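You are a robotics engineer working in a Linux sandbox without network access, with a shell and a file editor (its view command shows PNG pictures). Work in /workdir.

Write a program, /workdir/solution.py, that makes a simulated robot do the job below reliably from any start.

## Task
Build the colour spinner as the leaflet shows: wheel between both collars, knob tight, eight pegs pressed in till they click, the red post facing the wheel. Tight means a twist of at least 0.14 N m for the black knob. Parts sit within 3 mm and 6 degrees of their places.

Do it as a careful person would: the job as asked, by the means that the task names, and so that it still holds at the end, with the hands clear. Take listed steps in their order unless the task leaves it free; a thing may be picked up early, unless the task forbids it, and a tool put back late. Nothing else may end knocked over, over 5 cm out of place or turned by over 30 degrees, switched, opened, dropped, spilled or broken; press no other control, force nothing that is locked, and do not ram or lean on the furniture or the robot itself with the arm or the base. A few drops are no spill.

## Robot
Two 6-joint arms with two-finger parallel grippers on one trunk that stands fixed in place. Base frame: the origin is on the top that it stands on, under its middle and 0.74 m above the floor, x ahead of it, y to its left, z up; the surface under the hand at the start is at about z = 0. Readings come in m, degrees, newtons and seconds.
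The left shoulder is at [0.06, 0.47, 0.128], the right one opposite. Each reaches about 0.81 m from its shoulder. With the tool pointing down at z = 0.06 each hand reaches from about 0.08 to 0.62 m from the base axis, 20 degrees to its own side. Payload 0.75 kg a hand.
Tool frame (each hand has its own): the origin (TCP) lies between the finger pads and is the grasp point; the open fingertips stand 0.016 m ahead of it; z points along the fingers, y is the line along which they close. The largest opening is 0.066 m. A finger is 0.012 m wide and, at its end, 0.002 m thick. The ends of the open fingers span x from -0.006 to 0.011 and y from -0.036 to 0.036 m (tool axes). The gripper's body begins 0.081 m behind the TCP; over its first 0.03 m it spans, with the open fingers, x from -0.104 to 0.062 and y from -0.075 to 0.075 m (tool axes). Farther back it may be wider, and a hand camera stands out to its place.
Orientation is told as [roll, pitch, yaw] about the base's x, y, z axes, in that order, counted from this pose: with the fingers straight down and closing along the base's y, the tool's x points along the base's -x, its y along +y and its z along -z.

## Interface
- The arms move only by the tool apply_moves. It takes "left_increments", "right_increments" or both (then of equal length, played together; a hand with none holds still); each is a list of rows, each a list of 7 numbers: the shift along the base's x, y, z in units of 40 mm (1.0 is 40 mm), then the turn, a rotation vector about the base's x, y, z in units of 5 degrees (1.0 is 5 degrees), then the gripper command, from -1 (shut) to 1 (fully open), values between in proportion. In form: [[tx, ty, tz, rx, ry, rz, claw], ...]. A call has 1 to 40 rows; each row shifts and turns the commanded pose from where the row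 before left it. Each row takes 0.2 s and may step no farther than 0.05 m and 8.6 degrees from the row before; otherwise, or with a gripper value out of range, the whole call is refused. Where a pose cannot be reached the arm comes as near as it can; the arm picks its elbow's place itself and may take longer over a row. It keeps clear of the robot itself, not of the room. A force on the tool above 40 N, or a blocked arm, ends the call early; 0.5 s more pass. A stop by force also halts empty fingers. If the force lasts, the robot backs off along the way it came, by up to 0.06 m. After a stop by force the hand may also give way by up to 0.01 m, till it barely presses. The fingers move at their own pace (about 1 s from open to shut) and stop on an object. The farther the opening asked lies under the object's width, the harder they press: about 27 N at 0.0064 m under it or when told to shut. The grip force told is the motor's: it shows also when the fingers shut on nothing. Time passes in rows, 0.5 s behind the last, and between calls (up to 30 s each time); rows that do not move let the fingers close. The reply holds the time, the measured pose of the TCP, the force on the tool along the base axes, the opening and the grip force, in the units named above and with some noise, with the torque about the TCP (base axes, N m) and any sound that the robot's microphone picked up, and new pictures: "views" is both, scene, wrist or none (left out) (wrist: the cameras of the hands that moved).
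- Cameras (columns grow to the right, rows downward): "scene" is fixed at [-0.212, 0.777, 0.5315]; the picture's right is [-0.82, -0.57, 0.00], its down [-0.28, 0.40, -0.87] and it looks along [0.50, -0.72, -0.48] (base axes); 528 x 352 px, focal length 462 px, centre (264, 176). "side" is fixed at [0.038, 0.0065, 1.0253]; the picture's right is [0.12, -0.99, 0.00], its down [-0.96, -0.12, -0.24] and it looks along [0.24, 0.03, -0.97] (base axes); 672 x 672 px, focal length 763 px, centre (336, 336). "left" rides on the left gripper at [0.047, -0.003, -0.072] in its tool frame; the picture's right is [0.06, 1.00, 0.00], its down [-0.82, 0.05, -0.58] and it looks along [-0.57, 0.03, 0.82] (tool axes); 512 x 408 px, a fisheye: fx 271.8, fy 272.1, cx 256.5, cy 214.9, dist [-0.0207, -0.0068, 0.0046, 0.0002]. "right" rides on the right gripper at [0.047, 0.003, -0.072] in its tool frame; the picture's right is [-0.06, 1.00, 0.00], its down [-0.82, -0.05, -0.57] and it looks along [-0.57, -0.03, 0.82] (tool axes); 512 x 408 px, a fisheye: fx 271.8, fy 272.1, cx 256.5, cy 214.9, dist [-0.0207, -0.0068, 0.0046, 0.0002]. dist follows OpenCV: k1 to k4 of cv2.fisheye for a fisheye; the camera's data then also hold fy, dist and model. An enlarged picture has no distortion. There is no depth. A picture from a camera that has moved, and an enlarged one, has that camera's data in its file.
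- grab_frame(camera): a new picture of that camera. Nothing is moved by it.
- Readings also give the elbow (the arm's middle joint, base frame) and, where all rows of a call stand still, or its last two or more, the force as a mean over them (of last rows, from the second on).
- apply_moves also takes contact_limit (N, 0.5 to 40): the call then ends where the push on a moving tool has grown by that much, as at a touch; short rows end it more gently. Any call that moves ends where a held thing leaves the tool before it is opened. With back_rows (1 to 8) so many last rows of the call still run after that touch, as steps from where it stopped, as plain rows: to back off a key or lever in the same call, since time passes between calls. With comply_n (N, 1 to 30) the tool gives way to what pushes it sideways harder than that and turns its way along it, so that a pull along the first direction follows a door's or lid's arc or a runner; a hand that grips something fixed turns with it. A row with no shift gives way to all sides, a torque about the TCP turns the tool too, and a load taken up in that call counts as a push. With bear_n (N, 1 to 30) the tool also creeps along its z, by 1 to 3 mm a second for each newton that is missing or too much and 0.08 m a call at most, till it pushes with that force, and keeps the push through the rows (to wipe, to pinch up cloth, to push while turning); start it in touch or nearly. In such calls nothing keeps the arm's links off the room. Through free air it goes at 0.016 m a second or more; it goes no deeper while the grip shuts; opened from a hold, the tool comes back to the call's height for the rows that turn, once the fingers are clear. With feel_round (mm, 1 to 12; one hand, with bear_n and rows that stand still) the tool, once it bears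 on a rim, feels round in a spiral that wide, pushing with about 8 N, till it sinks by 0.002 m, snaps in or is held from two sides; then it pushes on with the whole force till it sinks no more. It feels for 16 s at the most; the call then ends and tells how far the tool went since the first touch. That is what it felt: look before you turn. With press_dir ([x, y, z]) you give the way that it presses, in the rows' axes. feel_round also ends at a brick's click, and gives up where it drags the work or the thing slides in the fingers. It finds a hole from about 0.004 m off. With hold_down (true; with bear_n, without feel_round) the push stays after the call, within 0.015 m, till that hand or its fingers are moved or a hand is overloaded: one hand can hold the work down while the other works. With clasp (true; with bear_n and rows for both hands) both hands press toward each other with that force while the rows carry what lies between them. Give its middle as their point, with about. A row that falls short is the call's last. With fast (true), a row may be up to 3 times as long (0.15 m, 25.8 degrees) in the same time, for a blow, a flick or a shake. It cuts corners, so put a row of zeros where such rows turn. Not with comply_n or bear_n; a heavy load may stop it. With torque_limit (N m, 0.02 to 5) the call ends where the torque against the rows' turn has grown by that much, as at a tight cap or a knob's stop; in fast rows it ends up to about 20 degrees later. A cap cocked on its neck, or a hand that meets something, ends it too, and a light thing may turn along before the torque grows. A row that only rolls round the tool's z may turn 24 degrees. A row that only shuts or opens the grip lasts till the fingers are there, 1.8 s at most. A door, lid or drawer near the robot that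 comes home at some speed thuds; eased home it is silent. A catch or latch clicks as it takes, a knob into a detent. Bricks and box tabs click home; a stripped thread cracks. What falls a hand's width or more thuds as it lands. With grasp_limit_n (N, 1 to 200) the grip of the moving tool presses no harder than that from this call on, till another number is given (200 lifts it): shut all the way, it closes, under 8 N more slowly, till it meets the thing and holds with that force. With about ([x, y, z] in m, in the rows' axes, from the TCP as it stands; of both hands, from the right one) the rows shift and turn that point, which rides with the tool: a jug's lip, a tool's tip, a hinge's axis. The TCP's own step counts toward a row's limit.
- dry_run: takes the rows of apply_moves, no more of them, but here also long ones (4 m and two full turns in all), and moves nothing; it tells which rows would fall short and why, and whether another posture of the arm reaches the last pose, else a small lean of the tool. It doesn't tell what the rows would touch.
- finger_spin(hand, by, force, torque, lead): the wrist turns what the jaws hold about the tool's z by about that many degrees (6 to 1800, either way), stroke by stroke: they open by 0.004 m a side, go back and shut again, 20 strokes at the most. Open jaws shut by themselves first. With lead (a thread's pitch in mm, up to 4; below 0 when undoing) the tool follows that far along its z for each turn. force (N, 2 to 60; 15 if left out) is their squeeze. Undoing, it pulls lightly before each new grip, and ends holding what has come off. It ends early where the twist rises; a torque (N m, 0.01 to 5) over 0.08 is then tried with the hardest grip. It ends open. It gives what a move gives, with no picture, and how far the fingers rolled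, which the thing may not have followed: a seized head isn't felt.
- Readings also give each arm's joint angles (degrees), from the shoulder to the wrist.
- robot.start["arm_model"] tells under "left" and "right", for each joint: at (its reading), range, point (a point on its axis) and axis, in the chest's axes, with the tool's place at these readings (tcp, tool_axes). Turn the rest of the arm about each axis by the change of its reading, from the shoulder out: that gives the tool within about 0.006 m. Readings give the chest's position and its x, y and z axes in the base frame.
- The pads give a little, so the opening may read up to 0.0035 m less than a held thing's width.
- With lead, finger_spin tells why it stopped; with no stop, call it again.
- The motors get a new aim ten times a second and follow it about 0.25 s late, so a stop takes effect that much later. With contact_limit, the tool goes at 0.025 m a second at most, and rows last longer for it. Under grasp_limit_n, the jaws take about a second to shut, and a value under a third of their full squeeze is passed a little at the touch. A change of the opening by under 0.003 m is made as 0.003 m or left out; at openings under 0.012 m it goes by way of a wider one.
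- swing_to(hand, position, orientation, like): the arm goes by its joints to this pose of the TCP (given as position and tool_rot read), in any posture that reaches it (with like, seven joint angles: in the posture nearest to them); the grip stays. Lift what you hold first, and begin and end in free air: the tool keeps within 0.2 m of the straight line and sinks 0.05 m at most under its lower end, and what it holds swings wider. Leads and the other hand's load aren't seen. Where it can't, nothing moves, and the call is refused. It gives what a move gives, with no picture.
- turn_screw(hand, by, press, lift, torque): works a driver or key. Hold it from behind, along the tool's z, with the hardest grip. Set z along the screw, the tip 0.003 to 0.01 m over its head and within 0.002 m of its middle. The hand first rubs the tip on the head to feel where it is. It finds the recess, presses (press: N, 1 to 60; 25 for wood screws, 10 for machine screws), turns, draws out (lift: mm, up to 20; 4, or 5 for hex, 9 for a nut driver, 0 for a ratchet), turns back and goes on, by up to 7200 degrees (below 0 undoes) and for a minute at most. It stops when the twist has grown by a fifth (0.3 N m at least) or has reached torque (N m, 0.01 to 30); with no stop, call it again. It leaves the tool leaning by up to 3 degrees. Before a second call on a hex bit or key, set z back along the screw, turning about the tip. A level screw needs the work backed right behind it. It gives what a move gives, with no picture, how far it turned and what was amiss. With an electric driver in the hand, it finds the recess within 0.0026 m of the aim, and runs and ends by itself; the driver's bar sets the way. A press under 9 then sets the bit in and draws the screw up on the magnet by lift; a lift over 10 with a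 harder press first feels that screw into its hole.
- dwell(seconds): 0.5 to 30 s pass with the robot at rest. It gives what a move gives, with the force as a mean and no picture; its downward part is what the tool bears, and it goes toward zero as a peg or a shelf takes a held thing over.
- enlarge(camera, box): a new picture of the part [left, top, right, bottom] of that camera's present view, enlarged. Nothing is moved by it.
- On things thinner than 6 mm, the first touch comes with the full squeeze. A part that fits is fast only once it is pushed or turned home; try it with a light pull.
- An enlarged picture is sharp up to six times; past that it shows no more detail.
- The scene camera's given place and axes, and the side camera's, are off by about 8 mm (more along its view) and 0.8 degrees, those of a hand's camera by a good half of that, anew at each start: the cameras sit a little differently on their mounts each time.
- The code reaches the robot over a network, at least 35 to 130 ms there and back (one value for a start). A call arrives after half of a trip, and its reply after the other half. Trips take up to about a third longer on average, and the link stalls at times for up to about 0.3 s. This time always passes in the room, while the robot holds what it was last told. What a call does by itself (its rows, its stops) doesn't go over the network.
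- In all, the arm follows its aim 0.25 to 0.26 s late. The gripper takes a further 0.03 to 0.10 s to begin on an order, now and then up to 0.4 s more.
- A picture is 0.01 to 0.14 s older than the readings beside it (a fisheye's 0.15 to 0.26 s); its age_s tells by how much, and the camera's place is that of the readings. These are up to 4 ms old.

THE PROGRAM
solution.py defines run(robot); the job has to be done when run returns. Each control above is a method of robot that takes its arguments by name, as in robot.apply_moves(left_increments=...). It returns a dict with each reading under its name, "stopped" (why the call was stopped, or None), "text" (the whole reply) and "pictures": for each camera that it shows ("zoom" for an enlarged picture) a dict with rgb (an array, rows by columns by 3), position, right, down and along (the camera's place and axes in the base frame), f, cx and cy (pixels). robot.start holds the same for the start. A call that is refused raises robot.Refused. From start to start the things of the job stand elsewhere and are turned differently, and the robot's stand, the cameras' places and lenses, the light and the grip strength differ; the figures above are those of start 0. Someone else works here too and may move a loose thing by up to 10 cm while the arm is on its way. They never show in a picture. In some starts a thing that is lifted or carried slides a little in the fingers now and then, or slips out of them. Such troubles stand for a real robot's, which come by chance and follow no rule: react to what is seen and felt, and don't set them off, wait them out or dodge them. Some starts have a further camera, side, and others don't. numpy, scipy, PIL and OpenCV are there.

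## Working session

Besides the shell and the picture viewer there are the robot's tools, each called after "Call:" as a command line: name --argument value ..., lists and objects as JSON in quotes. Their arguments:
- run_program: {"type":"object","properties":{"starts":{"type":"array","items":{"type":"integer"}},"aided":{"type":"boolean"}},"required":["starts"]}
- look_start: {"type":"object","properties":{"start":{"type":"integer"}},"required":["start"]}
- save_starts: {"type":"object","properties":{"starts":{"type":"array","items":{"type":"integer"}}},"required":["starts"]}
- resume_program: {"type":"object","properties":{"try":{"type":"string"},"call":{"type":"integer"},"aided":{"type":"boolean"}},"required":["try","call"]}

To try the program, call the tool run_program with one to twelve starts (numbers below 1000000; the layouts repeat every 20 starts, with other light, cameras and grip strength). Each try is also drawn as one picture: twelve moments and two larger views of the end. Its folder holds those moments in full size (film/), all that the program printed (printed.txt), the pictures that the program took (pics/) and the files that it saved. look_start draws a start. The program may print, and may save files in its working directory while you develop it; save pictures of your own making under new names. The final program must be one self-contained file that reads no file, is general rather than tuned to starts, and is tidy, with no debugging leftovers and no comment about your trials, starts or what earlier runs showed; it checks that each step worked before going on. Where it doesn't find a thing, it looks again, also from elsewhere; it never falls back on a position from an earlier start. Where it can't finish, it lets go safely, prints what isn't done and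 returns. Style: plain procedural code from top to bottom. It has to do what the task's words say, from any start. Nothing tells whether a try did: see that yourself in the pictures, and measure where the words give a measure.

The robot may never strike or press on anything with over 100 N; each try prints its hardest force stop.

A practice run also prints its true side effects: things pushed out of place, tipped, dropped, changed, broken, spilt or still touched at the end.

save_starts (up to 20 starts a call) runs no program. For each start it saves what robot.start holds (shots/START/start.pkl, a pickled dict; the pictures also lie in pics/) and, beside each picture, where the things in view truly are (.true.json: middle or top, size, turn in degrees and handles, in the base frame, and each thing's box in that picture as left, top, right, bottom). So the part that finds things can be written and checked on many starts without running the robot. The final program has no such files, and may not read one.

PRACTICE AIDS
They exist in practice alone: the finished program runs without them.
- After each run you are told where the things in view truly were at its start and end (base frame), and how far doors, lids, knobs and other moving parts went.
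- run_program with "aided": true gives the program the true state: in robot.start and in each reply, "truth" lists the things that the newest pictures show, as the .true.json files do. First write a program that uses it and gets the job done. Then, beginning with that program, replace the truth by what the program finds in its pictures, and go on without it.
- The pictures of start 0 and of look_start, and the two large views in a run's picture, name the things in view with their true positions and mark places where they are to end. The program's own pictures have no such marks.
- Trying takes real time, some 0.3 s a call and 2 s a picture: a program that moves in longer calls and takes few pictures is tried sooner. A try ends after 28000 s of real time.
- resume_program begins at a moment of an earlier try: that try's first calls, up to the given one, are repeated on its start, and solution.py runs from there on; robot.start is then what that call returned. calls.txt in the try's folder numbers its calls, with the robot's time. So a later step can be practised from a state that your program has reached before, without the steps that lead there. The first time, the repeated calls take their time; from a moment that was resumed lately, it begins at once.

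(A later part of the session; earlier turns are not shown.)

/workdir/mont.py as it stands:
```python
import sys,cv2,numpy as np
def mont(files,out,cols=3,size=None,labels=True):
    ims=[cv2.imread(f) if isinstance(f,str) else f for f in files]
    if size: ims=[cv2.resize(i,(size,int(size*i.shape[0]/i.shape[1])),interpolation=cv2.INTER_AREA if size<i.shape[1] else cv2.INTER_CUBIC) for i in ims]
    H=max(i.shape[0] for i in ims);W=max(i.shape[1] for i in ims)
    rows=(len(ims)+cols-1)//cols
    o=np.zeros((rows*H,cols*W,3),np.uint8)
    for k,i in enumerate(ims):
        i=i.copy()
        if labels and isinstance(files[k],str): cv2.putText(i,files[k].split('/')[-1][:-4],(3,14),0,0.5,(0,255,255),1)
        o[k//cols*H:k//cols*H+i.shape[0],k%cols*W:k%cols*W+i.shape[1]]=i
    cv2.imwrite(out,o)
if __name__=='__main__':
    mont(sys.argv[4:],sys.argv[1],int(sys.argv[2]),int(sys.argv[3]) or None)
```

```bash
cd /workdir; ls; wc -l src/*.py devhead.py dev.py; cat build.sh
```

```text
__pycache__
build.sh
dev.py
devhead.py
ds.py
explib.py
fit0.py
kin.py
layouts.pkl
mont.py
off.py
pics
runs
shots
show.py
solution.py
src
start0
t1.py
t10.py
t11.py
t12.py
t13.py
t14.py
t15.py
t16.py
t17.py
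t18.py
t19.py
t2.py
t20.py
t3.py
t4.py
t5.py
t6.py
t7.py
t8.py
t9.py
v
x1.py
x2.py
x3.py
x4.py
xhead.py
   89 src/a_geometry.py
  158 src/b_edges.py
  141 src/c_shapes.py
  140 src/d_motion.py
  120 src/e_seeing.py
   98 src/f_parts.py
  317 src/g_hands.py
  173 src/h_steps.py
   33 devhead.py
   31 dev.py
 1300 total
#!/bin/bash
# build.sh extra.py [state.pkl]: development build with logging
cd /workdir; cat src/a_*.py devhead.py src/[b-z]_*.py $1 > solution.py
if [ -n "$2" ]; then echo "STATE = '$(base64 -w0 $2)'" >> solution.py; else echo "STATE = None" >> solution.py; fi
python3 -m py_compile solution.py
```

```bash
cd /workdir; cat src/a_geometry.py src/b_edges.py src/c_shapes.py
```

```text
"""Builds the colour spinner: collar, wheel, collar, knob, eight pegs, red post.

Lengths are in metres and angles in radians; a pose is a 4 x 4 matrix.
"""
import cv2
import numpy as np
from scipy.spatial.transform import Rotation

DEG = np.pi / 180
UP = np.array([0.0, 0.0, 1.0])
inv = np.linalg.inv
norm = np.linalg.norm


# ---------------------------------------------------------------- poses

def pose(shift=(0, 0, 0), turn=(0, 0, 0)):
    """The pose with this position and this rotation vector."""
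    result = np.eye(4)
    result[:3, :3] = cv2.Rodrigues(np.array(turn, float))[0]
    result[:3, 3] = shift
    return result


def flat(x, y, z=0.0, yaw=0.0):
    """The pose of something that stands upright."""
    return pose((x, y, z), (0, 0, yaw))


def twist(six):
    return pose(six[:3], six[3:])


def untwist(frame):
    return np.r_[frame[:3, 3], Rotation.from_matrix(frame[:3, :3]).as_rotvec()]


def carry(frame, points):
    return np.asarray(points, float) @ frame[:3, :3].T + frame[:3, 3]


def heading(vector):
    return np.arctan2(vector[1], vector[0])


def wrap(angle, period=2 * np.pi):
    return (angle + period / 2) % period - period / 2


def unit(vectors):
    return vectors / (norm(vectors, axis=-1, keepdims=True) + 1e-12)


# ---------------------------------------------------------------- the arms' geometry

SHOULDER = {'left': np.array([0.06, 0.47, 0.128]), 'right': np.array([0.06, -0.47, 0.128])}
UPPER_ARM, ELBOW_OFFSET, FOREARM, HAND = 0.3, 0.05955, 0.3, 0.1997
FLANGE = pose((HAND, 0, 0), (0, 90 * DEG, 0))
FINGERS_DOWN = pose(turn=(0, np.pi, 0))


def forward(side, q):
    """The tool's pose at these joint angles."""
    return (pose(SHOULDER[side], (0, 0, q[0])) @ pose(turn=(0, q[1], 0))
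            @ pose((ELBOW_OFFSET, 0, UPPER_ARM), (0, q[2] - 90 * DEG, 0))
            @ pose((FOREARM, 0, 0), (q[3], 0, 0)) @ pose(turn=(0, q[4], 0))
            @ pose(turn=(q[5], 0, 0)) @ FLANGE)


def wrist_offset(side, tool):
    return tool[:3, 3] - HAND * tool[:3, 2] - SHOULDER[side]


def joints(side, tool):
    """The joint angles, elbow up, that bring the tool to this pose."""
    wrist = wrist_offset(side, tool)
    upper, span = np.hypot(UPPER_ARM, ELBOW_OFFSET), norm(wrist)
    crook = np.arctan2(ELBOW_OFFSET, UPPER_ARM)
    lift = np.arccos(np.clip((upper**2 + span**2 - FOREARM**2) / (2 * upper * span), -1, 1))
    bend = np.arccos(np.clip((span**2 - upper**2 - FOREARM**2) / (2 * upper * FOREARM), -1, 1))
    q = [heading(wrist), np.arccos(wrist[2] / span) - lift - crook, bend + crook]
    rest = inv(flat(0, 0, 0, q[0]) @ pose(turn=(0, q[1] + q[2] - 90 * DEG, 0))) @ tool @ inv(FLANGE)
    return np.r_[q, np.arctan2(rest[1, 0], -rest[2, 0]), np.arccos(np.clip(rest[0, 0], -1, 1)),
                 np.arctan2(rest[0, 1], rest[0, 2])]


def tool_reading(reply, side):
    turn = Rotation.from_euler('xyz', reply[side + '_tool_rot'], degrees=True).as_rotvec()
    return pose(reply[side + '_position'], turn) @ FINGERS_DOWN


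# ---------------------------------------------------------------- pictures and edges

def prepared(picture):
    """A picture with its camera's told pose and the colour layers that the searches use."""
    shot = dict(picture)
    shot['told'] = np.eye(4)
    shot['told'][:3, :3] = Rotation.from_matrix(
        np.array([picture['right'], picture['down'], picture['along']]).T).as_matrix()
    shot['told'][:3, 3] = picture['position']
    rgb = picture['rgb'].astype(np.float32)
    shot['plain'] = rgb * np.float32(100 / np.percentile(rgb[:200, 100:400], 75))
    red, green, blue = np.log(cv2.GaussianBlur(shot['plain'], (0, 0), 1) + 6).transpose(2, 0, 1)
    shot['tints'] = np.dstack([blue - red, red + blue - 2 * green, green])
    rows, columns = np.indices(red.shape)
    shot['free'] = np.hypot(columns - shot['cx'], rows - shot['cy']) < 284
    return shot


def project(shot, points):
    """Pixels of points that are given in the fisheye camera's frame."""
    radius = np.hypot(points[:, 0], points[:, 1]) + 1e-12
    angle = np.arctan2(radius, points[:, 2])
    scale = angle * np.polyval([*shot['dist'][::-1], 1], angle**2) / radius
    return points[:, :2] * scale[:, None] * [shot['f'], shot['fy']] + [shot['cx'], shot['cy']]


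def sample(image, pixels):
    pixels = pixels.astype(np.float32)
    return cv2.remap(image, pixels[..., 0], pixels[..., 1], cv2.INTER_LINEAR,
                     borderMode=cv2.BORDER_REPLICATE)


def in_view(shot, pixels):
    """Which pixels lie in the picture and are not covered by the fingers."""
    height, width = shot['free'].shape
    column, row = np.moveaxis(np.round(pixels).astype(int), -1, 0)
    inside = (column > 2) & (row > 2) & (column < width - 3) & (row < height - 3)
    return inside & shot['free'][np.clip(row, 0, height - 1), np.clip(column, 0, width - 1)]


def find_edges(shot, pixels, normals, reach, tint):
    """How far along each normal the nearest strong edge lies, and its strength.

    Wide searches go by the step in the tints; where `tint` is given, only by steps of that kind.
    """
    wide = reach > 3
    pitch = max(0.5, reach / 8)
    steps = np.arange(-reach / pitch - 4, reach / pitch + 4.1) * pitch
    along = normals[:, ::-1] * [-1, 1]
    profiles = sum(sample(shot['tints' if wide else 'plain'],
                          (pixels + k * 2 * pitch * along)[:, None] + steps[:, None] * normals[:, None])
                   for k in (-1, 0, 1)) / 3
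    rise = (profiles[:, :-4] + profiles[:, 1:-3] - profiles[:, 3:-1] - profiles[:, 4:]) / 2
    if not wide:
        strength = norm(rise, axis=2)
    elif tint is None:
        strength = norm(rise * [100, 100, 60], axis=2)
    else:
        strength = np.clip(rise @ tint, 0, None) * 100
    steps, index = steps[2:-2], np.arange(len(pixels))
    best = np.argmax(strength * np.exp(-0.5 * (steps / reach)**2), axis=1)
    for _ in range(3):
        best = np.clip(best, 1, len(steps) - 2)
        best += np.argmax([strength[index, best + k] for k in (-1, 0, 1)], axis=0) - 1
    peaked = (best > 0) & (best < len(steps) - 1)
    best = np.clip(best, 1, len(steps) - 2)
    before, peak, after = (strength[index, best + k] for k in (-1, 0, 1))
    fraction = 0.5 * (before - after) / np.minimum(before - 2 * peak + after, -1e-6)
    return steps[best] + pitch * np.clip(fraction, -1, 1), peak * peaked


def fit_outline(shot, outline, seen, doubt, reaches, tint=None, start=None):
    """Moves a thing's outline onto the picture's edges.

    `seen` is the thing's expected pose in the camera's frame and `doubt` the covariance of that
    pose, as a twist in the thing's own frame. Returns the twist that fits, its covariance, the
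    share of the outline in view that lies on an edge, and how many points do.
    """
    shift = np.zeros(6) if start is None else np.array(start, float)
    prior = inv(doubt)
    for reach in reaches:
        frame = seen @ twist(shift)
        points, tangents = outline(inv(frame)[:3, 3])
        pixels = project(shot, carry(frame, points))
        normals = unit(project(shot, carry(frame, points + 1e-4 * tangents)) - pixels)[:, ::-1] * [-1, 1]
        offsets, strength = find_edges(shot, pixels, normals, reach, tint)
        visible = in_view(shot, pixels) & in_view(shot, pixels + offsets[:, None] * normals)
        trust = visible * np.clip((strength - 4) / 12, 0, 1)
        slopes = np.stack([((project(shot, carry(seen @ twist(shift + step), points)) - pixels)
                            * normals).sum(1) / 1e-5 for step in 1e-5 * np.eye(6)], axis=1)
        change = np.zeros(6)
        for width in np.array([4, 2, 1.4, 1, 1]) * max(0.35, reach / 6):
            weights = trust / (1 + ((offsets - slopes @ change) / width)**2) / (3 * width)**2
            information = prior + slopes.T @ (weights[:, None] * slopes)
            change = np.linalg.solve(information, slopes.T @ (weights * offsets) - prior @ shift)
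        shift += change
    hits = (trust > 0.25) & (abs(offsets - slopes @ change) < 0.9)
    DEBUG and DEBUG(shot, seen @ twist(shift), points, visible, hits)  #DEV
    return shift, inv(information), hits.sum() / max(visible.sum(), 1), hits.sum()


def line(start, end, count):
    start, end = np.array(start, float), np.array(end, float)
    shares = (np.arange(count) + 0.5) / count
    return start + shares[:, None] * (end - start), np.tile(unit(end - start), (count, 1))


def circle(centre, radius, count, first=0.0, last=2 * np.pi):
    angles = first + (last - first) * (np.arange(count) + 0.5) / count
    cos, sin, zero = np.cos(angles), np.sin(angles), np.zeros(count)
    return centre + radius * np.c_[cos, sin, zero], np.c_[-sin, cos, zero]


def rectangle(centre, length, width, count):
    corners = centre + np.array([[1, 1, 0], [-1, 1, 0], [-1, -1, 0], [1, -1, 0]]) * [length, width, 0] / 2
    return joined([line(corners[k - 1], corners[k], count) for k in range(4)])


def joined(outlines):
    return tuple(np.vstack(column) for column in zip(*outlines))


def lathe(*profile, sides=36):
    """Points on a round body, from pairs of height and radius."""
    return np.vstack([circle((0, 0, height), radius, sides)[0] for height, radius in profile])


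def block(length, width, bottom, top):
    return np.array([[x * length / 2, y * width / 2, z] for x in (-1, 1) for y in (-1, 1) for z in (bottom, top)])


def silhouette(body, eye, count):
    """The outline of a convex body as seen from the eye, anticlockwise."""
    rays = body - eye
    ahead = unit(rays.mean(0))
    across = unit(np.cross(ahead, [0.3, 0.5, 0.1]))
    plane = rays @ np.c_[np.cross(ahead, across), across] / (rays @ ahead)[:, None]
    first = cv2.convexHull(np.float32(plane * 1000), returnPoints=False)[:, 0]
    second = np.roll(first, -1)
    lengths = norm(plane[second] - plane[first], axis=1)
    marks = (np.arange(count) + 0.5) / count * lengths.sum()
    k = np.searchsorted(np.cumsum(lengths), marks)
    edges = body[second[k]] - body[first[k]]
    return body[second[k]] - ((np.cumsum(lengths)[k] - marks) / lengths[k])[:, None] * edges, unit(edges)


def silhouettes(bodies, eye, count):
    """The outline of several convex bodies together."""
    outlines, kept = [silhouette(body, eye, count) for body in bodies], []
    for points, tangents in outlines:
        outside = np.ones(count, bool)
        for rim, way in outlines:
            if rim is not points:
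                outside &= ((points - eye) @ unit(np.cross(rim - eye, way)).T).max(1) > 0.0003
        kept.append((points[outside], tangents[outside]))
    return joined(kept)


# ---------------------------------------------------------------- shapes
# Each thing's frame lies in the middle of the face that it stands on, with z up.

BOARD_SIZE, BOARD_TOP = (0.22, 0.17), 0.014
PEG_PLACES = [np.array([x, y, BOARD_TOP]) for x in (0.0675, 0.0225, -0.0225, -0.0675) for y in (-0.058, -0.010)]
POST_PLACE = np.array([-0.087, 0.050, BOARD_TOP])

BASE_SIZE, BASE_TOP = (0.23, 0.19), 0.024
SPINDLE = np.array([-0.015, 0, 0])
SOCKET = np.array([0.093, 0, BASE_TOP])
STUD_TIP = 0.091

WHEEL_RADIUS, DISC, HUB_RADIUS, HUB_TOP = 0.085, 0.0105, 0.016, 0.032
HOLE_RING, HOLE_RADIUS, SECTOR_RADIUS = 0.0693, 0.00345, 0.063
SECTORS = np.array([(40, 80, 190), (215, 210, 205), (45, 135, 65), (215, 115, 40),
                    (115, 55, 160), (45, 45, 45), (175, 35, 35), (215, 180, 35)], float)
TRAY_FLOOR = 0.006

PEG_BODY = lathe((0, 0.0065), (0.0175, 0.0065), (0.0188, 0.0056), (0.0196, 0.0035), (0.02, 0.0005))
STUD = lathe((0.079, 0.005), (0.080, 0.005), (0.090, 0.0027), (0.091, 0.0017)) + SPINDLE

# A finger's edges at no opening: along the inner face, across the tip, along the back.
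FINGER = np.array([[-22.9, 6.2, -45], [-0.6, 0, 16], [7.4, 0, 16], [9.2, 1.86, 16], [14.3, 13.4, -10]]) / 1000


def finger_outline(opening):
    edges = []
    for sign in (-1, 1):
        root, low, high, corner, back = (FINGER + [0, opening / 2, 0]) * [1, sign, 1]
        for start, end, count, trim in ((root, low, 24, 0.05), (low, high, 8, 0.2), (corner, back, 16, 0.08)):
            points, tangents = line(start + trim * (end - start), end - trim * (end - start), count)
            edges.append((points, -sign * tangents))
    return joined(edges)


def finger_patches(opening):
    """Polygons in the tool's frame that cover the two fingers as the hand's camera sees them."""
    corners = np.array([[-31, 8, -68], *(FINGER * 1000), [20, 13, -20], [27, 32, -25], [20, 70, -68]]) / 1000
    rim = joined([line(corners[k - 1], corners[k], 12) for k in range(len(corners))])[0]
    return [(rim + [0, opening / 2, 0]) * [1, sign, 1] for sign in (-1, 1)]


def board_outline(eye):
    return silhouette(block(*BOARD_SIZE, 0, BOARD_TOP), eye, 140)


def pegs_outline(eye):
    return joined([board_outline(eye)] + [silhouette(PEG_BODY + place, eye, 16) for place in PEG_PLACES])


def base_outline(eye):
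    return rectangle(BASE_TOP * UP, *BASE_SIZE, 40)


def base_details(eye):
    return joined([base_outline(eye), rectangle(SOCKET, 0.0155, 0.0155, 5), silhouette(STUD, eye, 24)])


def hole(number):
    return np.array([HOLE_RING * np.cos(number * 45 * DEG), HOLE_RING * np.sin(number * 45 * DEG), DISC])


def spokes(aside):
    """The straight borders of the coloured sectors, each shifted sideways by these lengths."""
    return [line(*carry(flat(0, 0, DISC, k * 45 * DEG), [(0.024, shift, 0), (0.061, shift, 0)]), 5)
            for k in range(8) for shift in aside]


WHEEL_ARCS = [circle(DISC * UP, SECTOR_RADIUS, 10, (45 * k + 4) * DEG, (45 * k + 41) * DEG) for k in range(8)]
WHEEL_OUTLINE = joined(WHEEL_ARCS + spokes([0]) + [circle(DISC * UP, WHEEL_RADIUS, 50)])
WHEEL_DETAILS = joined(WHEEL_ARCS + [circle(DISC * UP, WHEEL_RADIUS, 80)]
                       + [circle(hole(k), HOLE_RADIUS, 12) for k in range(8)])


def wheel_outline(eye):
    return WHEEL_OUTLINE


def wheel_details(eye):
    return WHEEL_DETAILS


def slab_pattern(size, tint):
    """What a rectangle that stands out by this tint looks like from above."""
    def pattern(x, y):
        depth = np.minimum(size[0] / 2 - abs(x), size[1] / 2 - abs(y))
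        return (np.clip(depth / 0.006, -1, 1) * (abs(depth) < 0.018))[..., None] * tint, abs(depth) < 0.018
    return pattern


def wheel_pattern(x, y):
    red, green, blue = np.log(SECTORS[(np.arctan2(y, x) // (45 * DEG)).astype(int) % 8]).transpose(2, 0, 1)
    return (np.dstack([blue - red, red + blue - 2 * green, 0 * red]),
            (np.hypot(x, y) > 0.025) & (np.hypot(x, y) < SECTOR_RADIUS))


TEAL, WALNUT = np.array([1.0, 0, 0]), np.array([0, 2.0, 0])
BIG = {
    'board': dict(pattern=slab_pattern(BOARD_SIZE, TEAL), face=BOARD_TOP, tint=TEAL,
                  outline=board_outline, details=pegs_outline),
    'base': dict(pattern=slab_pattern(BASE_SIZE, WALNUT), face=BASE_TOP, tint=WALNUT,
                 outline=base_outline, details=base_details),
    'wheel': dict(pattern=wheel_pattern, face=DISC, tint=None,
                  outline=wheel_outline, details=wheel_details),
}


def top_view(shot, height, centre, half, pitch):
    """Where the points of a level square fall in the picture, and the points themselves."""
    ticks = np.arange(-round(half / pitch), round(half / pitch) + 1) * pitch
    points = np.stack([*np.meshgrid(centre[0] + ticks, centre[1] + ticks),
                       np.full((len(ticks),) * 2, height)], axis=-1)
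    return project(shot, carry(inv(shot['camera']), points.reshape(-1, 3))).reshape(len(ticks), -1, 2), points


def search(shot, name, floor, centre, half):
    """The likeliest poses of the board, the base or the wheel near a point, best first."""
    pitch, size = 0.004, 0.172
    pixels, points = top_view(shot, floor + BIG[name]['face'], centre, half + size, pitch)
    valid = np.float32(in_view(shot, pixels))[..., None]
    view = sample(shot['tints'], pixels)
    if name != 'wheel':
        usual = np.median(view[valid[..., 0] > 0], axis=0)
        view = np.clip(view, usual - [0.2, 0.2, 1], usual + [0.8, 0.3, 1]).astype(np.float32)
    filled = cv2.GaussianBlur(view * valid, (0, 0), 4) / (cv2.GaussianBlur(valid, (0, 0), 4)[..., None] + 1e-9)
    view = np.where(valid > 0, view, filled)
    margin = round(size / pitch)
    x, y = np.meshgrid(*[np.arange(-margin, margin + 1) * pitch] * 2)
    yaws, scores = np.arange(0, 360, 6) * DEG, []
    for yaw in yaws:
        values, area = BIG[name]['pattern'](x * np.cos(yaw) + y * np.sin(yaw), y * np.cos(yaw) - x * np.sin(yaw))
        template = np.float32((values - values[area].mean(0)) * area[..., None])
        scores.append(cv2.matchTemplate(view, template, cv2.TM_CCORR))
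    scores, found = np.array(scores), []
    for _ in range(4):
        k, row, column = np.unravel_index(np.argmax(scores), scores.shape)
        found.append(flat(*points[row + margin, column + margin, :2], floor, yaws[k]))
        scores[abs(wrap(yaws - yaws[k])) < 20 * DEG, max(row - 6, 0):row + 7, max(column - 6, 0):column + 7] = -np.inf
    return found
```

```bash
cd /workdir; cat src/d_motion.py src/e_seeing.py src/f_parts.py devhead.py dev.py show.py
```

```text
# ---------------------------------------------------------------- what the program knows

FULL_OPENING = 0.066
BLOCKS = {'left': np.arange(0, 12), 'right': np.arange(12, 24),
          'board': np.arange(24, 30), 'base': np.arange(30, 36), 'wheel': np.arange(36, 42)}
ARM_DOUBT = np.r_[np.array([1, 0.5, 0.5, 2.2, 1.5, 2.5]) * DEG, [0.0006] * 3, [0.3 * DEG] * 3]

job = {}     # the robot, and the covariance of the arms' errors and the things' poses
arms = {}    # for each arm its readings, its commanded pose and its calibration
things = {}  # poses of the board, the base and the wheel


class Trouble(Exception):
    """Something did not go as planned."""


def require(condition, otherwise):
    if not condition:
        raise Trouble(otherwise)


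def begin(robot):
    job.update(robot=robot, doubt=np.diag(np.r_[ARM_DOUBT, ARM_DOUBT, np.zeros(18)]**2))
    things.clear()
    for side in SHOULDER:
        arms[side] = dict(command=tool_reading(robot.start, side), asked=FULL_OPENING, error=np.zeros(12),
                          bias=np.zeros(6), way=np.zeros(6), mount=None, held=None, aim_known=False)
    note(robot.start)


def note(reply):
    for side, arm in arms.items():
        arm.update(reading=tool_reading(reply, side), opening=reply[side + '_grip_width'],
                   squeeze=reply[side + '_grip_force'], angles=list(reply[side + '_joint angles']),
                   force=np.array(reply[side + '_contact_force']), moment=np.array(reply[side + '_moment']))
    return reply


def true_pose(side, reading=None, error=None):
    """Where the tool truly is: the joints' readings are off by constant angles."""
    reading = arms[side]['reading'] if reading is None else reading
    error = arms[side]['error'] if error is None else error
    return forward(side, joints(side, reading) + error[:6]) @ twist(error[6:])


def wanted_joints(side, tool):
    """The readings of the joints when the tool is truly at this pose."""
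    error = arms[side]['error']
    return joints(side, tool @ inv(twist(error[6:]))) - error[:6]


# ---------------------------------------------------------------- moving

def slack(q):
    """How far gravity pulls each joint off its aim, and how far friction holds it back."""
    elbow = ELBOW_OFFSET * np.cos(q[1]) + UPPER_ARM * np.sin(q[1])
    forearm = FOREARM * np.sin(q[1] + q[2])
    sag = np.array([0, 3.0 * elbow + 2.0 * forearm, 2.1 * forearm, 0, 0, 0])
    return sag * DEG, np.array([0.27, 0.42 + 1.4 * max(elbow, 0), 0.5, 0.17, 0.17, 0.3]) * DEG


def rows_between(start, end, opening):
    shift = end[:3, 3] - start[:3, 3]
    turn = Rotation.from_matrix(end[:3, :3] @ start[:3, :3].T).as_rotvec()
    count = int(max(norm(shift) / 0.048, norm(turn) / (8.3 * DEG))) + 1
    return [[*map(float, shift / count / 0.04), *map(float, turn / count / (5 * DEG)),
             float(2 * opening / FULL_OPENING - 1)]] * count


def lose_aim(side):
    """After a stop or a call that steers by itself, the commanded pose is only roughly known."""
    arms[side].update(command=arms[side]['reading'], aim_known=False)


def regain_aim(side):
    """Sets the commanded pose anew. The hand has to be in free air."""
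    arm = arms[side]
    if not arm['aim_known']:
        aim = raised(arm['reading'], 0.01)
        angles = Rotation.from_matrix((aim @ FINGERS_DOWN)[:3, :3]).as_euler('xyz', degrees=True)
        note(job['robot'].swing_to(hand=side, position=aim[:3, 3].tolist(), orientation=angles.tolist(), like=arm['angles']))
        arm.update(command=aim, aim_known=True)


def move(side, *legs, opening=None, rest=0, free=True, **options):
    """Moves the tool through true poses, each given with the length of its steps.

    The aims lead the joints by their sag and friction. What is still missing at the end of a
    move through free air is remembered and made up for in the next ones.
    """
    arm = arms[side]
    arm['asked'] = arm['asked'] if opening is None else opening
    q, rows = joints(side, arm['reading']), []
    first = q
    for goal, step in legs:
        target = wanted_joints(side, goal)
        origin, start, end = q, forward(side, q)[:3, 3], forward(side, target)[:3, 3]
        count = int(max(norm(end - start), 0.25 * abs(target - q).max()) / step) + 1
        for share in np.arange(1, count + 1) / count:
            between = forward(side, origin + share * (target - origin))
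            between[:3, 3] = start + share * (end - start)
            before, q = q, joints(side, between)
            arm['way'] = np.where(abs(q - before) * count > 0.05 * DEG, np.sign(q - before), arm['way'])
            sag, friction = slack(q)
            command = forward(side, q - sag + arm['way'] * friction + arm['bias'])
            rows += rows_between(arm['command'], command, arm['asked'])
            arm['command'] = command
    rows += rows_between(arm['command'], arm['command'], arm['asked']) * rest
    while rows:
        part, rows = rows[:40], rows[40:]
        wanted = {key: value for key, value in options.items() if key != 'views' or not rows}
        reply = note(job['robot'].apply_moves(**{side + '_increments': part}, **wanted))
        if reply['stopped']:
            LOG('STOP', reply['stopped'], SOUND(reply))  #DEV
            lose_aim(side)
            require(not free, f'the {side} arm was stopped')
            return reply
    if free and legs and arm['aim_known']:
        if norm((arm['reading'] - forward(side, q))[:3, 3]) > 0.025:
            LOG('SHORT', reply['text'])  #DEV
            lose_aim(side)
            raise Trouble(f'the {side} arm fell short')
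        arm['bias'] += 0.7 * np.clip(q - joints(side, arm['reading']), -DEG, DEG)
    LOG('  move', side[0], reply['clock'], true_pose(side)[:3, 3] * 1000, 'miss', (arm['reading'] - forward(side, q))[:3, 3] * 1000, (joints(side, arm['reading']) - q) / DEG, 'dq', (q - first) / DEG, 'F', arm['force'], 'M', arm['moment'], 'w', arm['opening'], arm['squeeze'], SOUND(reply))  #DEV
    return reply


def grasp_pose(point, yaw, lean=0.0):
    """The tool's pose with its fingertips at a point, leaning so that they point along `yaw`."""
    return flat(*point, yaw) @ pose(turn=(0, -lean, 0)) @ FINGERS_DOWN @ pose(-PINCH)


def raised(frame, height):
    return flat(0, 0, height) @ frame


PINCH = np.array([0.004, 0, 0.016])
FAST, SLOW = 0.03, 0.004


# ---------------------------------------------------------------- seeing

def calibrate_fingers(side, shot):
    """Finds the camera's place on the hand from the fingers in its picture."""
    arm = arms[side]
    seen = inv(shot['told']) @ arm['reading']
    outline = finger_outline(arm['opening'])
    fits = [fit_outline(shot, lambda eye: outline, seen, np.diag([0.005] * 3 + [0.004] * 3)**2,
                        (20, 14, 9, 5, 3, 2), -UP, (x, y, 0, 0, 0, 0))
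            for x in (-0.008, -0.003, 0.003, 0.008) for y in (-0.006, 0, 0.006)]
    shift, _, share, _ = max(fits, key=lambda fit: fit[3])
    shot.pop('marks', 0)  #DEV
    LOG('fingers', side, shift[:3] * 1000, share)  #DEV
    if share > 0.88:
        arm['mount'] = inv(seen @ twist(shift))


def cover(shot, points, margin=3):
    """Marks the polygon with these corners, given in the camera's frame, as hidden."""
    mask = cv2.fillPoly(np.zeros(shot['free'].shape, np.uint8), [np.int32(project(shot, points))], 1)
    shot['free'] = shot['free'] & (cv2.dilate(mask, np.ones((2 * margin + 1,) * 2)) == 0)


def cover_body(shot, points):
    """Marks what a convex body with these points, given in the base frame, hides."""
    seen = carry(inv(shot['camera']), points)
    cover(shot, seen[cv2.convexHull(np.float32(project(shot, seen)), returnPoints=False)[:, 0]], 2)


def look(side, *legs, opening=None):
    """Moves, lets the arm come to rest and returns its camera's picture."""
    arm = arms[side]
    reply = move(side, *legs, opening=opening, rest=3, views='wrist')
    shot = prepared(reply['pictures'][side])
    KEEP(side, shot)  #DEV
    if arm['mount'] is None:
        calibrate_fingers(side, shot)
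        if arm['mount'] is None:
            return None
    shot.update(side=side, reading=arm['reading'], camera=true_pose(side) @ arm['mount'])
    for patch in finger_patches(arm['opening']):
        cover(shot, carry(inv(arm['mount']), patch))
    return shot


def loosen(name, sideways, turn, height=0.0, tilt=0.0):
    """Widens the doubt about a thing's pose."""
    index = BLOCKS[name]
    job['doubt'][index, index] += np.array([sideways, sideways, height, tilt, tilt, turn])**2


def forget(name):
    job['doubt'][BLOCKS[name], :] = job['doubt'][:, BLOCKS[name]] = 0
    loosen(name, 0.01, 4 * DEG, 0.001, 0.15 * DEG)


def measure(shot, name, guess, reaches):
    """Fits the board, the base or the wheel, and relates the fit to all that is in doubt."""
    side, arm, shape = shot['side'], arms[shot['side']], BIG[name]
    seen = inv(true_pose(side, shot['reading']) @ arm['mount']) @ guess
    slopes = np.zeros((6, len(job['doubt'])))
    slopes[:, BLOCKS[name]] = np.eye(6)
    for column, step in zip(BLOCKS[side], 1e-4 * np.eye(12)):
        camera = true_pose(side, shot['reading'], arm['error'] + step) @ arm['mount']
        slopes[:, column] = untwist(inv(camera @ seen) @ guess) / 1e-4
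    doubt = slopes @ job['doubt'] @ slopes.T + np.diag([0.0003] * 3 + [0.1 * DEG] * 3)**2
    start = fit_outline(shot, shape['outline'], seen, doubt, reaches, shape['tint'])[0]
    shift, left, share, hits = fit_outline(shot, shape['details'], seen, doubt, (4, 3, 2, 2), None, start)
    return dict(guess=guess, shift=shift, doubt=doubt, left=left, slopes=slopes, share=share, hits=hits)


def adopt(shot, name, fit):
    """Lets a fit correct the thing's pose and the arm's calibration."""
    gain = job['doubt'] @ fit['slopes'].T @ inv(fit['doubt'])
    change = gain @ fit['shift']
    job['doubt'] -= gain @ (fit['doubt'] - fit['left']) @ gain.T
    things[name] = fit['guess']
    for key in things:
        things[key] = things[key] @ twist(change[BLOCKS[key]])
    for side, arm in arms.items():
        arm['error'] = arm['error'] + change[BLOCKS[side]]
    shot['camera'] = true_pose(shot['side'], shot['reading']) @ arms[shot['side']]['mount']
    LOG('see', name, '%.2f' % fit['share'], fit['hits'], fit['shift'][:3] * 1000, fit['shift'][3:] / DEG, 'at', things[name][:3, 3] * 1000, '%.1f' % (heading(things[name][:, 0]) / DEG), 'err', arms[shot['side']]['error'][:6] / DEG)  #DEV


def socket_darkness(shot, frame):
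    """How much darker the picture is at the base's socket than around it."""
    spots = np.vstack([circle(SOCKET, 0.003, 8)[0], circle(SOCKET, 0.016, 8)[0]])
    pixels = project(shot, carry(inv(shot['camera']) @ frame, spots))
    brightness = sample(shot['tints'], pixels[None])[0, :, 2]
    return (np.median(brightness[8:]) - np.median(brightness[:8])) * in_view(shot, pixels[:8]).all()


def track(shot, name):
    """Looks for a thing where it was last seen."""
    fit = measure(shot, name, things[name], (9, 5))
    good = fit['share'] > 0.55 and fit['hits'] > 30
    if good:
        adopt(shot, name, fit)
    else:
        LOG('lost', name, fit['share'], fit['hits'])  #DEV
    return good


def discover(shot, name, floor, centre, half):
    """Looks for a thing anywhere near a point."""
    before = job['doubt'].copy()
    forget(name)
    fits = [measure(shot, name, guess, (20, 14, 9, 5)) for guess in search(shot, name, floor, centre, half)]
    if name == 'base':
        fits = [fit for fit in fits if socket_darkness(shot, fit['guess'] @ twist(fit['shift'])) > 0.4]
    fits = [fit for fit in fits if fit['share'] > 0.75 and fit['hits'] > 100]
    if fits:
        adopt(shot, name, max(fits, key=lambda fit: fit['hits']))
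    else:
        job['doubt'] = before
        LOG('not found', name)  #DEV
    return bool(fits)


# ---------------------------------------------------------------- the small parts

SHAFT = np.vstack([block(0.0138, 0.0126, -0.01, 0.072), block(0.0126, 0.0138, -0.01, 0.072)])
POINTER = np.array([[x, y, z] for z in (0.0645, 0.072)
                    for x, y in ((0, -0.007), (0, 0.007), (0.022, -0.007), (0.022, 0.007), (0.042, 0))])

# bodies: convex pieces; rings: round edges seen from above, as height and radius; grip: where the
# fingertips go; colour: the range of its tints; tint: how it stands out; face: the height of what
# shows in that colour; area: of that from above.
PARTS = {
    'collar': dict(bodies=[lathe((0, 0.012), (0.012, 0.012))], rings=[(0.012, 0.0054), (0.012, 0.012)],
                   lean=20, width=0.024, grip=(0, 0, 0.0065), colour=[(-3, -3, 3), (-1.1, -0.62, 7)],
                   tint=np.array([-0.6, -0.6, 0]), face=0.012, area=3.6e-4),
    'knob': dict(bodies=[lathe((0, 0.009), (0.013, 0.009)),
                         lathe((0.0125, 0.016), (0.025, 0.016), (0.027, 0.008), sides=10)], rings=[],
                 lean=0, width=0.031, grip=(-0.004, 0, 0.005), colour=[(-0.35, -0.2, 0), (0.2, 0.2, 4.1)],
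                 tint=-UP, face=0.021, area=8e-4),
    'peg': dict(bodies=[PEG_BODY, lathe((0, 0.0033), (-0.0062, 0.0033), (-0.008, 0.0021))], rings=[],
                lean=25, width=0.013, grip=(0, 0, 0.009), colour=[(-0.3, -0.16, 4.7), (0.2, 0.2, 7)],
                tint=UP, face=0.015, area=1.8e-4),
    'post': dict(bodies=[SHAFT, POINTER], rings=[],
                 lean=20, width=0.014, grip=(0, 0, 0.05), colour=[(-3, 0.55, 0), (0.2, 4, 7)],
                 tint=np.array([0, 0.8, 0]), face=0.05, area=9e-4),
    'wheel': dict(bodies=[lathe((0, WHEEL_RADIUS), (DISC, WHEEL_RADIUS))],
                  lean=0, width=0.032, grip=(-0.002, 0, DISC + 0.005)),
}


def part_outline(kind, sunk=-1.0):
    """A part's outline; what lies below the height `sunk` is hidden in a hole."""
    if kind == 'wheel':
        return wheel_details
    bodies = [np.maximum(body, [-1, -1, sunk]) for body in PARTS[kind]['bodies'] if body[:, 2].max() > sunk]
    rings = [circle(height * UP, radius, 16) for height, radius in PARTS[kind]['rings']]
    return lambda eye: joined([silhouettes(bodies, eye, 48)] + rings)


def relief(points, margin=0.0):
    """The height of the table, the board, the base or the wheel under these points."""
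    heights = np.zeros(np.shape(points)[:-1])
    for name, size, top in (('board', BOARD_SIZE, BOARD_TOP), ('base', BASE_SIZE, BASE_TOP)):
        inside = (abs(carry(inv(things[name]), points)[..., :2]) < np.array(size) / 2 + margin).all(-1)
        heights = np.where(inside, things[name][2, 3] + top, heights)
    inside = norm((points - things['wheel'][:3, 3])[..., :2], axis=-1) < WHEEL_RADIUS + margin
    return np.where(inside, things['wheel'][2, 3] + DISC, heights)


def support(point):
    """Which of the big things lies under a point, if any."""
    height = relief(point)
    return next((name for name, top in (('wheel', DISC), ('base', BASE_TOP), ('board', BOARD_TOP))
                 if abs(things[name][2, 3] + top - height) < 1e-6), None)


def fit_standing(shot, kind, guess, doubt, rise=0.0007):
    """Fits an upright part within about `doubt` of a pose. Returns its pose and how well it fits."""
    seen = inv(shot['camera']) @ guess
    reach = 1.5 * doubt * shot['f'] / norm(seen[:3, 3])
    turn = {'knob': 15 * DEG, 'post': 5 * DEG}.get(kind, 0.001)
    spread = np.diag([doubt, doubt, rise, 0.5 * DEG, 0.5 * DEG, turn])**2
    outline = part_outline(kind, sunk=0)
    start = fit_outline(shot, outline, seen, spread, [size for size in (20, 14, 9) if size < reach] + [5],
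                        PARTS[kind]['tint'])[0]
    shift, _, share, hits = fit_outline(shot, outline, seen, spread, (3, 2, 2), None, start)
    found = guess @ twist(shift)
    return flat(*found[:3, 3], heading(found[:, 0])), share * (hits > 20)


def blobs(shot, kind, centre, half):
    """The places near a point where the picture shows a patch of this part's colour and size."""
    shape, eye = PARTS[kind], shot['camera'][:3, 3]
    pixels, points = top_view(shot, BOARD_TOP + shape['face'], centre, half, 0.001)
    mask = cv2.inRange(sample(shot['tints'], pixels), *shape['colour']) * in_view(shot, pixels)
    count, labels, stats, _ = cv2.connectedComponentsWithStats(cv2.morphologyEx(mask, cv2.MORPH_OPEN, np.ones((3, 3))))
    places = []
    for k in range(1, count):
        if 0.25 < stats[k, cv2.CC_STAT_AREA] * 1e-6 / shape['area'] < 4:
            ray = points[labels == k].mean(0) - eye
            floor = relief(eye + ray)
            places.append(eye + ray * (floor + shape['face'] - eye[2]) / ray[2] - shape['face'] * UP)
    return places


def spot(shot, kind, centre, half):
    """The poses of all upright parts of this kind that the picture shows near a point."""
    if kind == 'post':
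        guesses = [things['board'] @ flat(*POST_PLACE, k * 90 * DEG) for k in range(4)]
    else:
        guesses = [flat(*place, yaw) for place in blobs(shot, kind, centre, half)
                   for yaw in ((0, 18 * DEG) if kind == 'knob' else (0,))]
    found = []
    for frame, share in sorted((fit_standing(shot, kind, guess, 0.005) for guess in guesses), key=lambda fit: -fit[1]):
        if share > 0.6 and all(norm((frame - other)[:3, 3]) > 0.01 for other in found):
            LOG('   spot', kind, frame[:3, 3] * 1000, '%.0f %.2f' % (heading(frame[:, 0]) / DEG, share))  #DEV
            found.append(frame)
    return found


import pickle, time  #DEV
np.set_printoptions(precision=1, suppress=True, linewidth=250)  #DEV
SHOTS = []  #DEV
def LOG(*a):  #DEV
    with open('log.txt', 'a') as f: print(*[np.round(x, 2) if isinstance(x, np.ndarray) and abs(x).max() < 2 else x for x in a], file=f)  #DEV
def SOUND(reply):  #DEV
    return ' | '.join(l for l in reply['text'].split('\n') if not l.startswith(('left', 'right', 'chest', 'clock', 'hardest', 'stops so')))[:300]  #DEV
def DEBUG(shot, frame, points, visible, hits):  #DEV
    shot.setdefault('marks', []).append((project(shot, carry(frame, points)), visible, hits))  #DEV
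def FLUSH():  #DEV
    if SHOTS and SHOTS[-1]:  #DEV
        shot = SHOTS[-1]; SHOTS[-1] = None  #DEV
        pickle.dump({k: v for k, v in shot.items() if k not in ('plain', 'tints', 'rgb', 'free')} | {'png': cv2.imencode('.png', shot['rgb'][:, :, ::-1])[1]}, open('shot%03d.pkl' % len(SHOTS), 'wb'))  #DEV
def KEEP(side, shot):  #DEV
    import copy  #DEV
    FLUSH(); SHOTS.append(shot); LOG('SHOT', len(SHOTS), side)  #DEV
    shot['state'] = copy.deepcopy((side, job['doubt'], arms, things))  #DEV
class COUNTED:  #DEV
    def __init__(self, robot, n=0): self.robot, self.n, self.start, self.Refused = robot, n, robot.start, robot.Refused  #DEV
    def __getattr__(self, name):  #DEV
        self.n += 1; return getattr(self.robot, name)  #DEV
def CHECK(name):  #DEV
    LOG('CHECK', name, 'call', job['robot'].n)  #DEV
    pickle.dump(({k: v for k, v in job.items() if k != 'robot'}, arms, things, job['robot'].n), open('state%03d.pkl' % job['robot'].n, 'wb'))  #DEV
def RESTORE(robot):  #DEV
    import base64  #DEV
    j, a, t, n = pickle.loads(base64.b64decode(STATE)); job.update(j, robot=COUNTED(robot, n)); arms.update(a); things.update(t)  #DEV
def TRUTH(side, name):  #DEV
    if 'truth' in job['robot'].start:  #DEV
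        for t in job['robot'].grab_frame(camera=side).get('truth', []):  #DEV
            if name in t['name'] and (name != 'peg' or t['centre'][2] > 0.03): LOG('   TRUTH', t['name'], t['centre'], t['yaw'], t['tilt'])  #DEV
import sys,types,pickle,numpy as np,cv2,glob
from mont import mont
np.set_printoptions(precision=2,suppress=True,linewidth=220)
def source(): return ''.join(open(f).read() for f in sorted(glob.glob('/workdir/src/*.py')))
S=types.ModuleType('S'); S.DEBUG=None
open('/tmp/S.py','w').write(source())
exec(compile(source(),'/tmp/S.py','exec'),S.__dict__)
globals().update({k:v for k,v in S.__dict__.items() if not k.startswith('__')})
def dbg(shot,frame,points,visible,hits): shot.setdefault('marks',[]).append((S.project(shot,S.carry(frame,points)),visible,hits))
S.DEBUG=dbg; S.LOG=print; S.KEEP=lambda *a:0
def drawn(shot,s=2,last=None,gamma=.7):
    im=cv2.resize(np.clip(255*(shot['plain'][:,:,::-1]/200.)**gamma,0,255).astype(np.uint8),None,fx=s,fy=s,interpolation=cv2.INTER_CUBIC)
    for uv,vis,hit in shot.get('marks',[])[-last if last else 0:]:
        for u,v,h in zip(uv,vis,hit): cv2.circle(im,tuple(int(c) for c in np.clip(((u+.5)*s-.5)*16,-1e5,1e5)),16,(0,255,0) if h else (0,0,255) if v else (255,128,0),-1,cv2.LINE_AA,4)
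    return im
def dataset(st,run='006'):
    out,pics,tr=pickle.load(open(f'/workdir/runs/{run}_start{st}/data.pkl','rb')); V=[]
    for h,d,png,r,cmd in pics:
        d=dict(d); d['rgb']=cv2.imdecode(png,1)[:,:,::-1].copy(); d['h']=h; d['r']=r; d['cmd']=cmd; V.append(S.prepared(d))
    return V,tr
def rundir(run,st): return glob.glob(f'/workdir/runs/{int(run):03d}_start{st}')[0]
def getshot(run,st,n):
    d=pickle.load(open(f'{rundir(run,st)}/shot{n:03d}.pkl','rb')); d['rgb']=cv2.imdecode(d['png'],1)[:,:,::-1].copy(); return S.prepared(d)
def replay(run,st,n):
    sh=getshot(run,st,n); side,P,a,t=sh['state']; S.job['doubt']=P; S.arms.clear(); S.arms.update(a); S.things.clear(); S.things.update(t); sh['marks']=[]
    arm=a[side]
    if arm['mount'] is None: S.calibrate_fingers(side,sh)
    sh.update(side=side,reading=arm['reading'],camera=S.true_pose(side)@arm['mount'])
    for patch in S.finger_patches(arm['opening']): S.cover(sh,S.carry(inv(arm['mount']),patch))
    return sh
STS=[0,1,2,3,5,6,9,10,13,16]
# show.py run start n1,n2,... [cols size last box]
from dev import *
run,st=sys.argv[1:3]; ns=[int(v) for v in sys.argv[3].split(',')]; a=sys.argv[4:]+['']*4
cols=int(a[0] or 3); size=int(a[1] or 660); last=int(a[2] or 1); box=[int(v) for v in a[3].split(',')] if a[3] else [0,0,512,408]
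s=max(2,int(np.ceil(size/(box[2]-box[0])))); I=[]
for n in ns:
    sh=getshot(run,st,n)
    if last<0: sh['marks']=[]
    im=drawn(sh,s,max(last,0))[box[1]*s:box[3]*s,box[0]*s:box[2]*s].copy(); cv2.putText(im,str(n),(5,30),0,1,(0,255,255),2); I.append(im)
mont(I,'v/a.png',cols,size)
```

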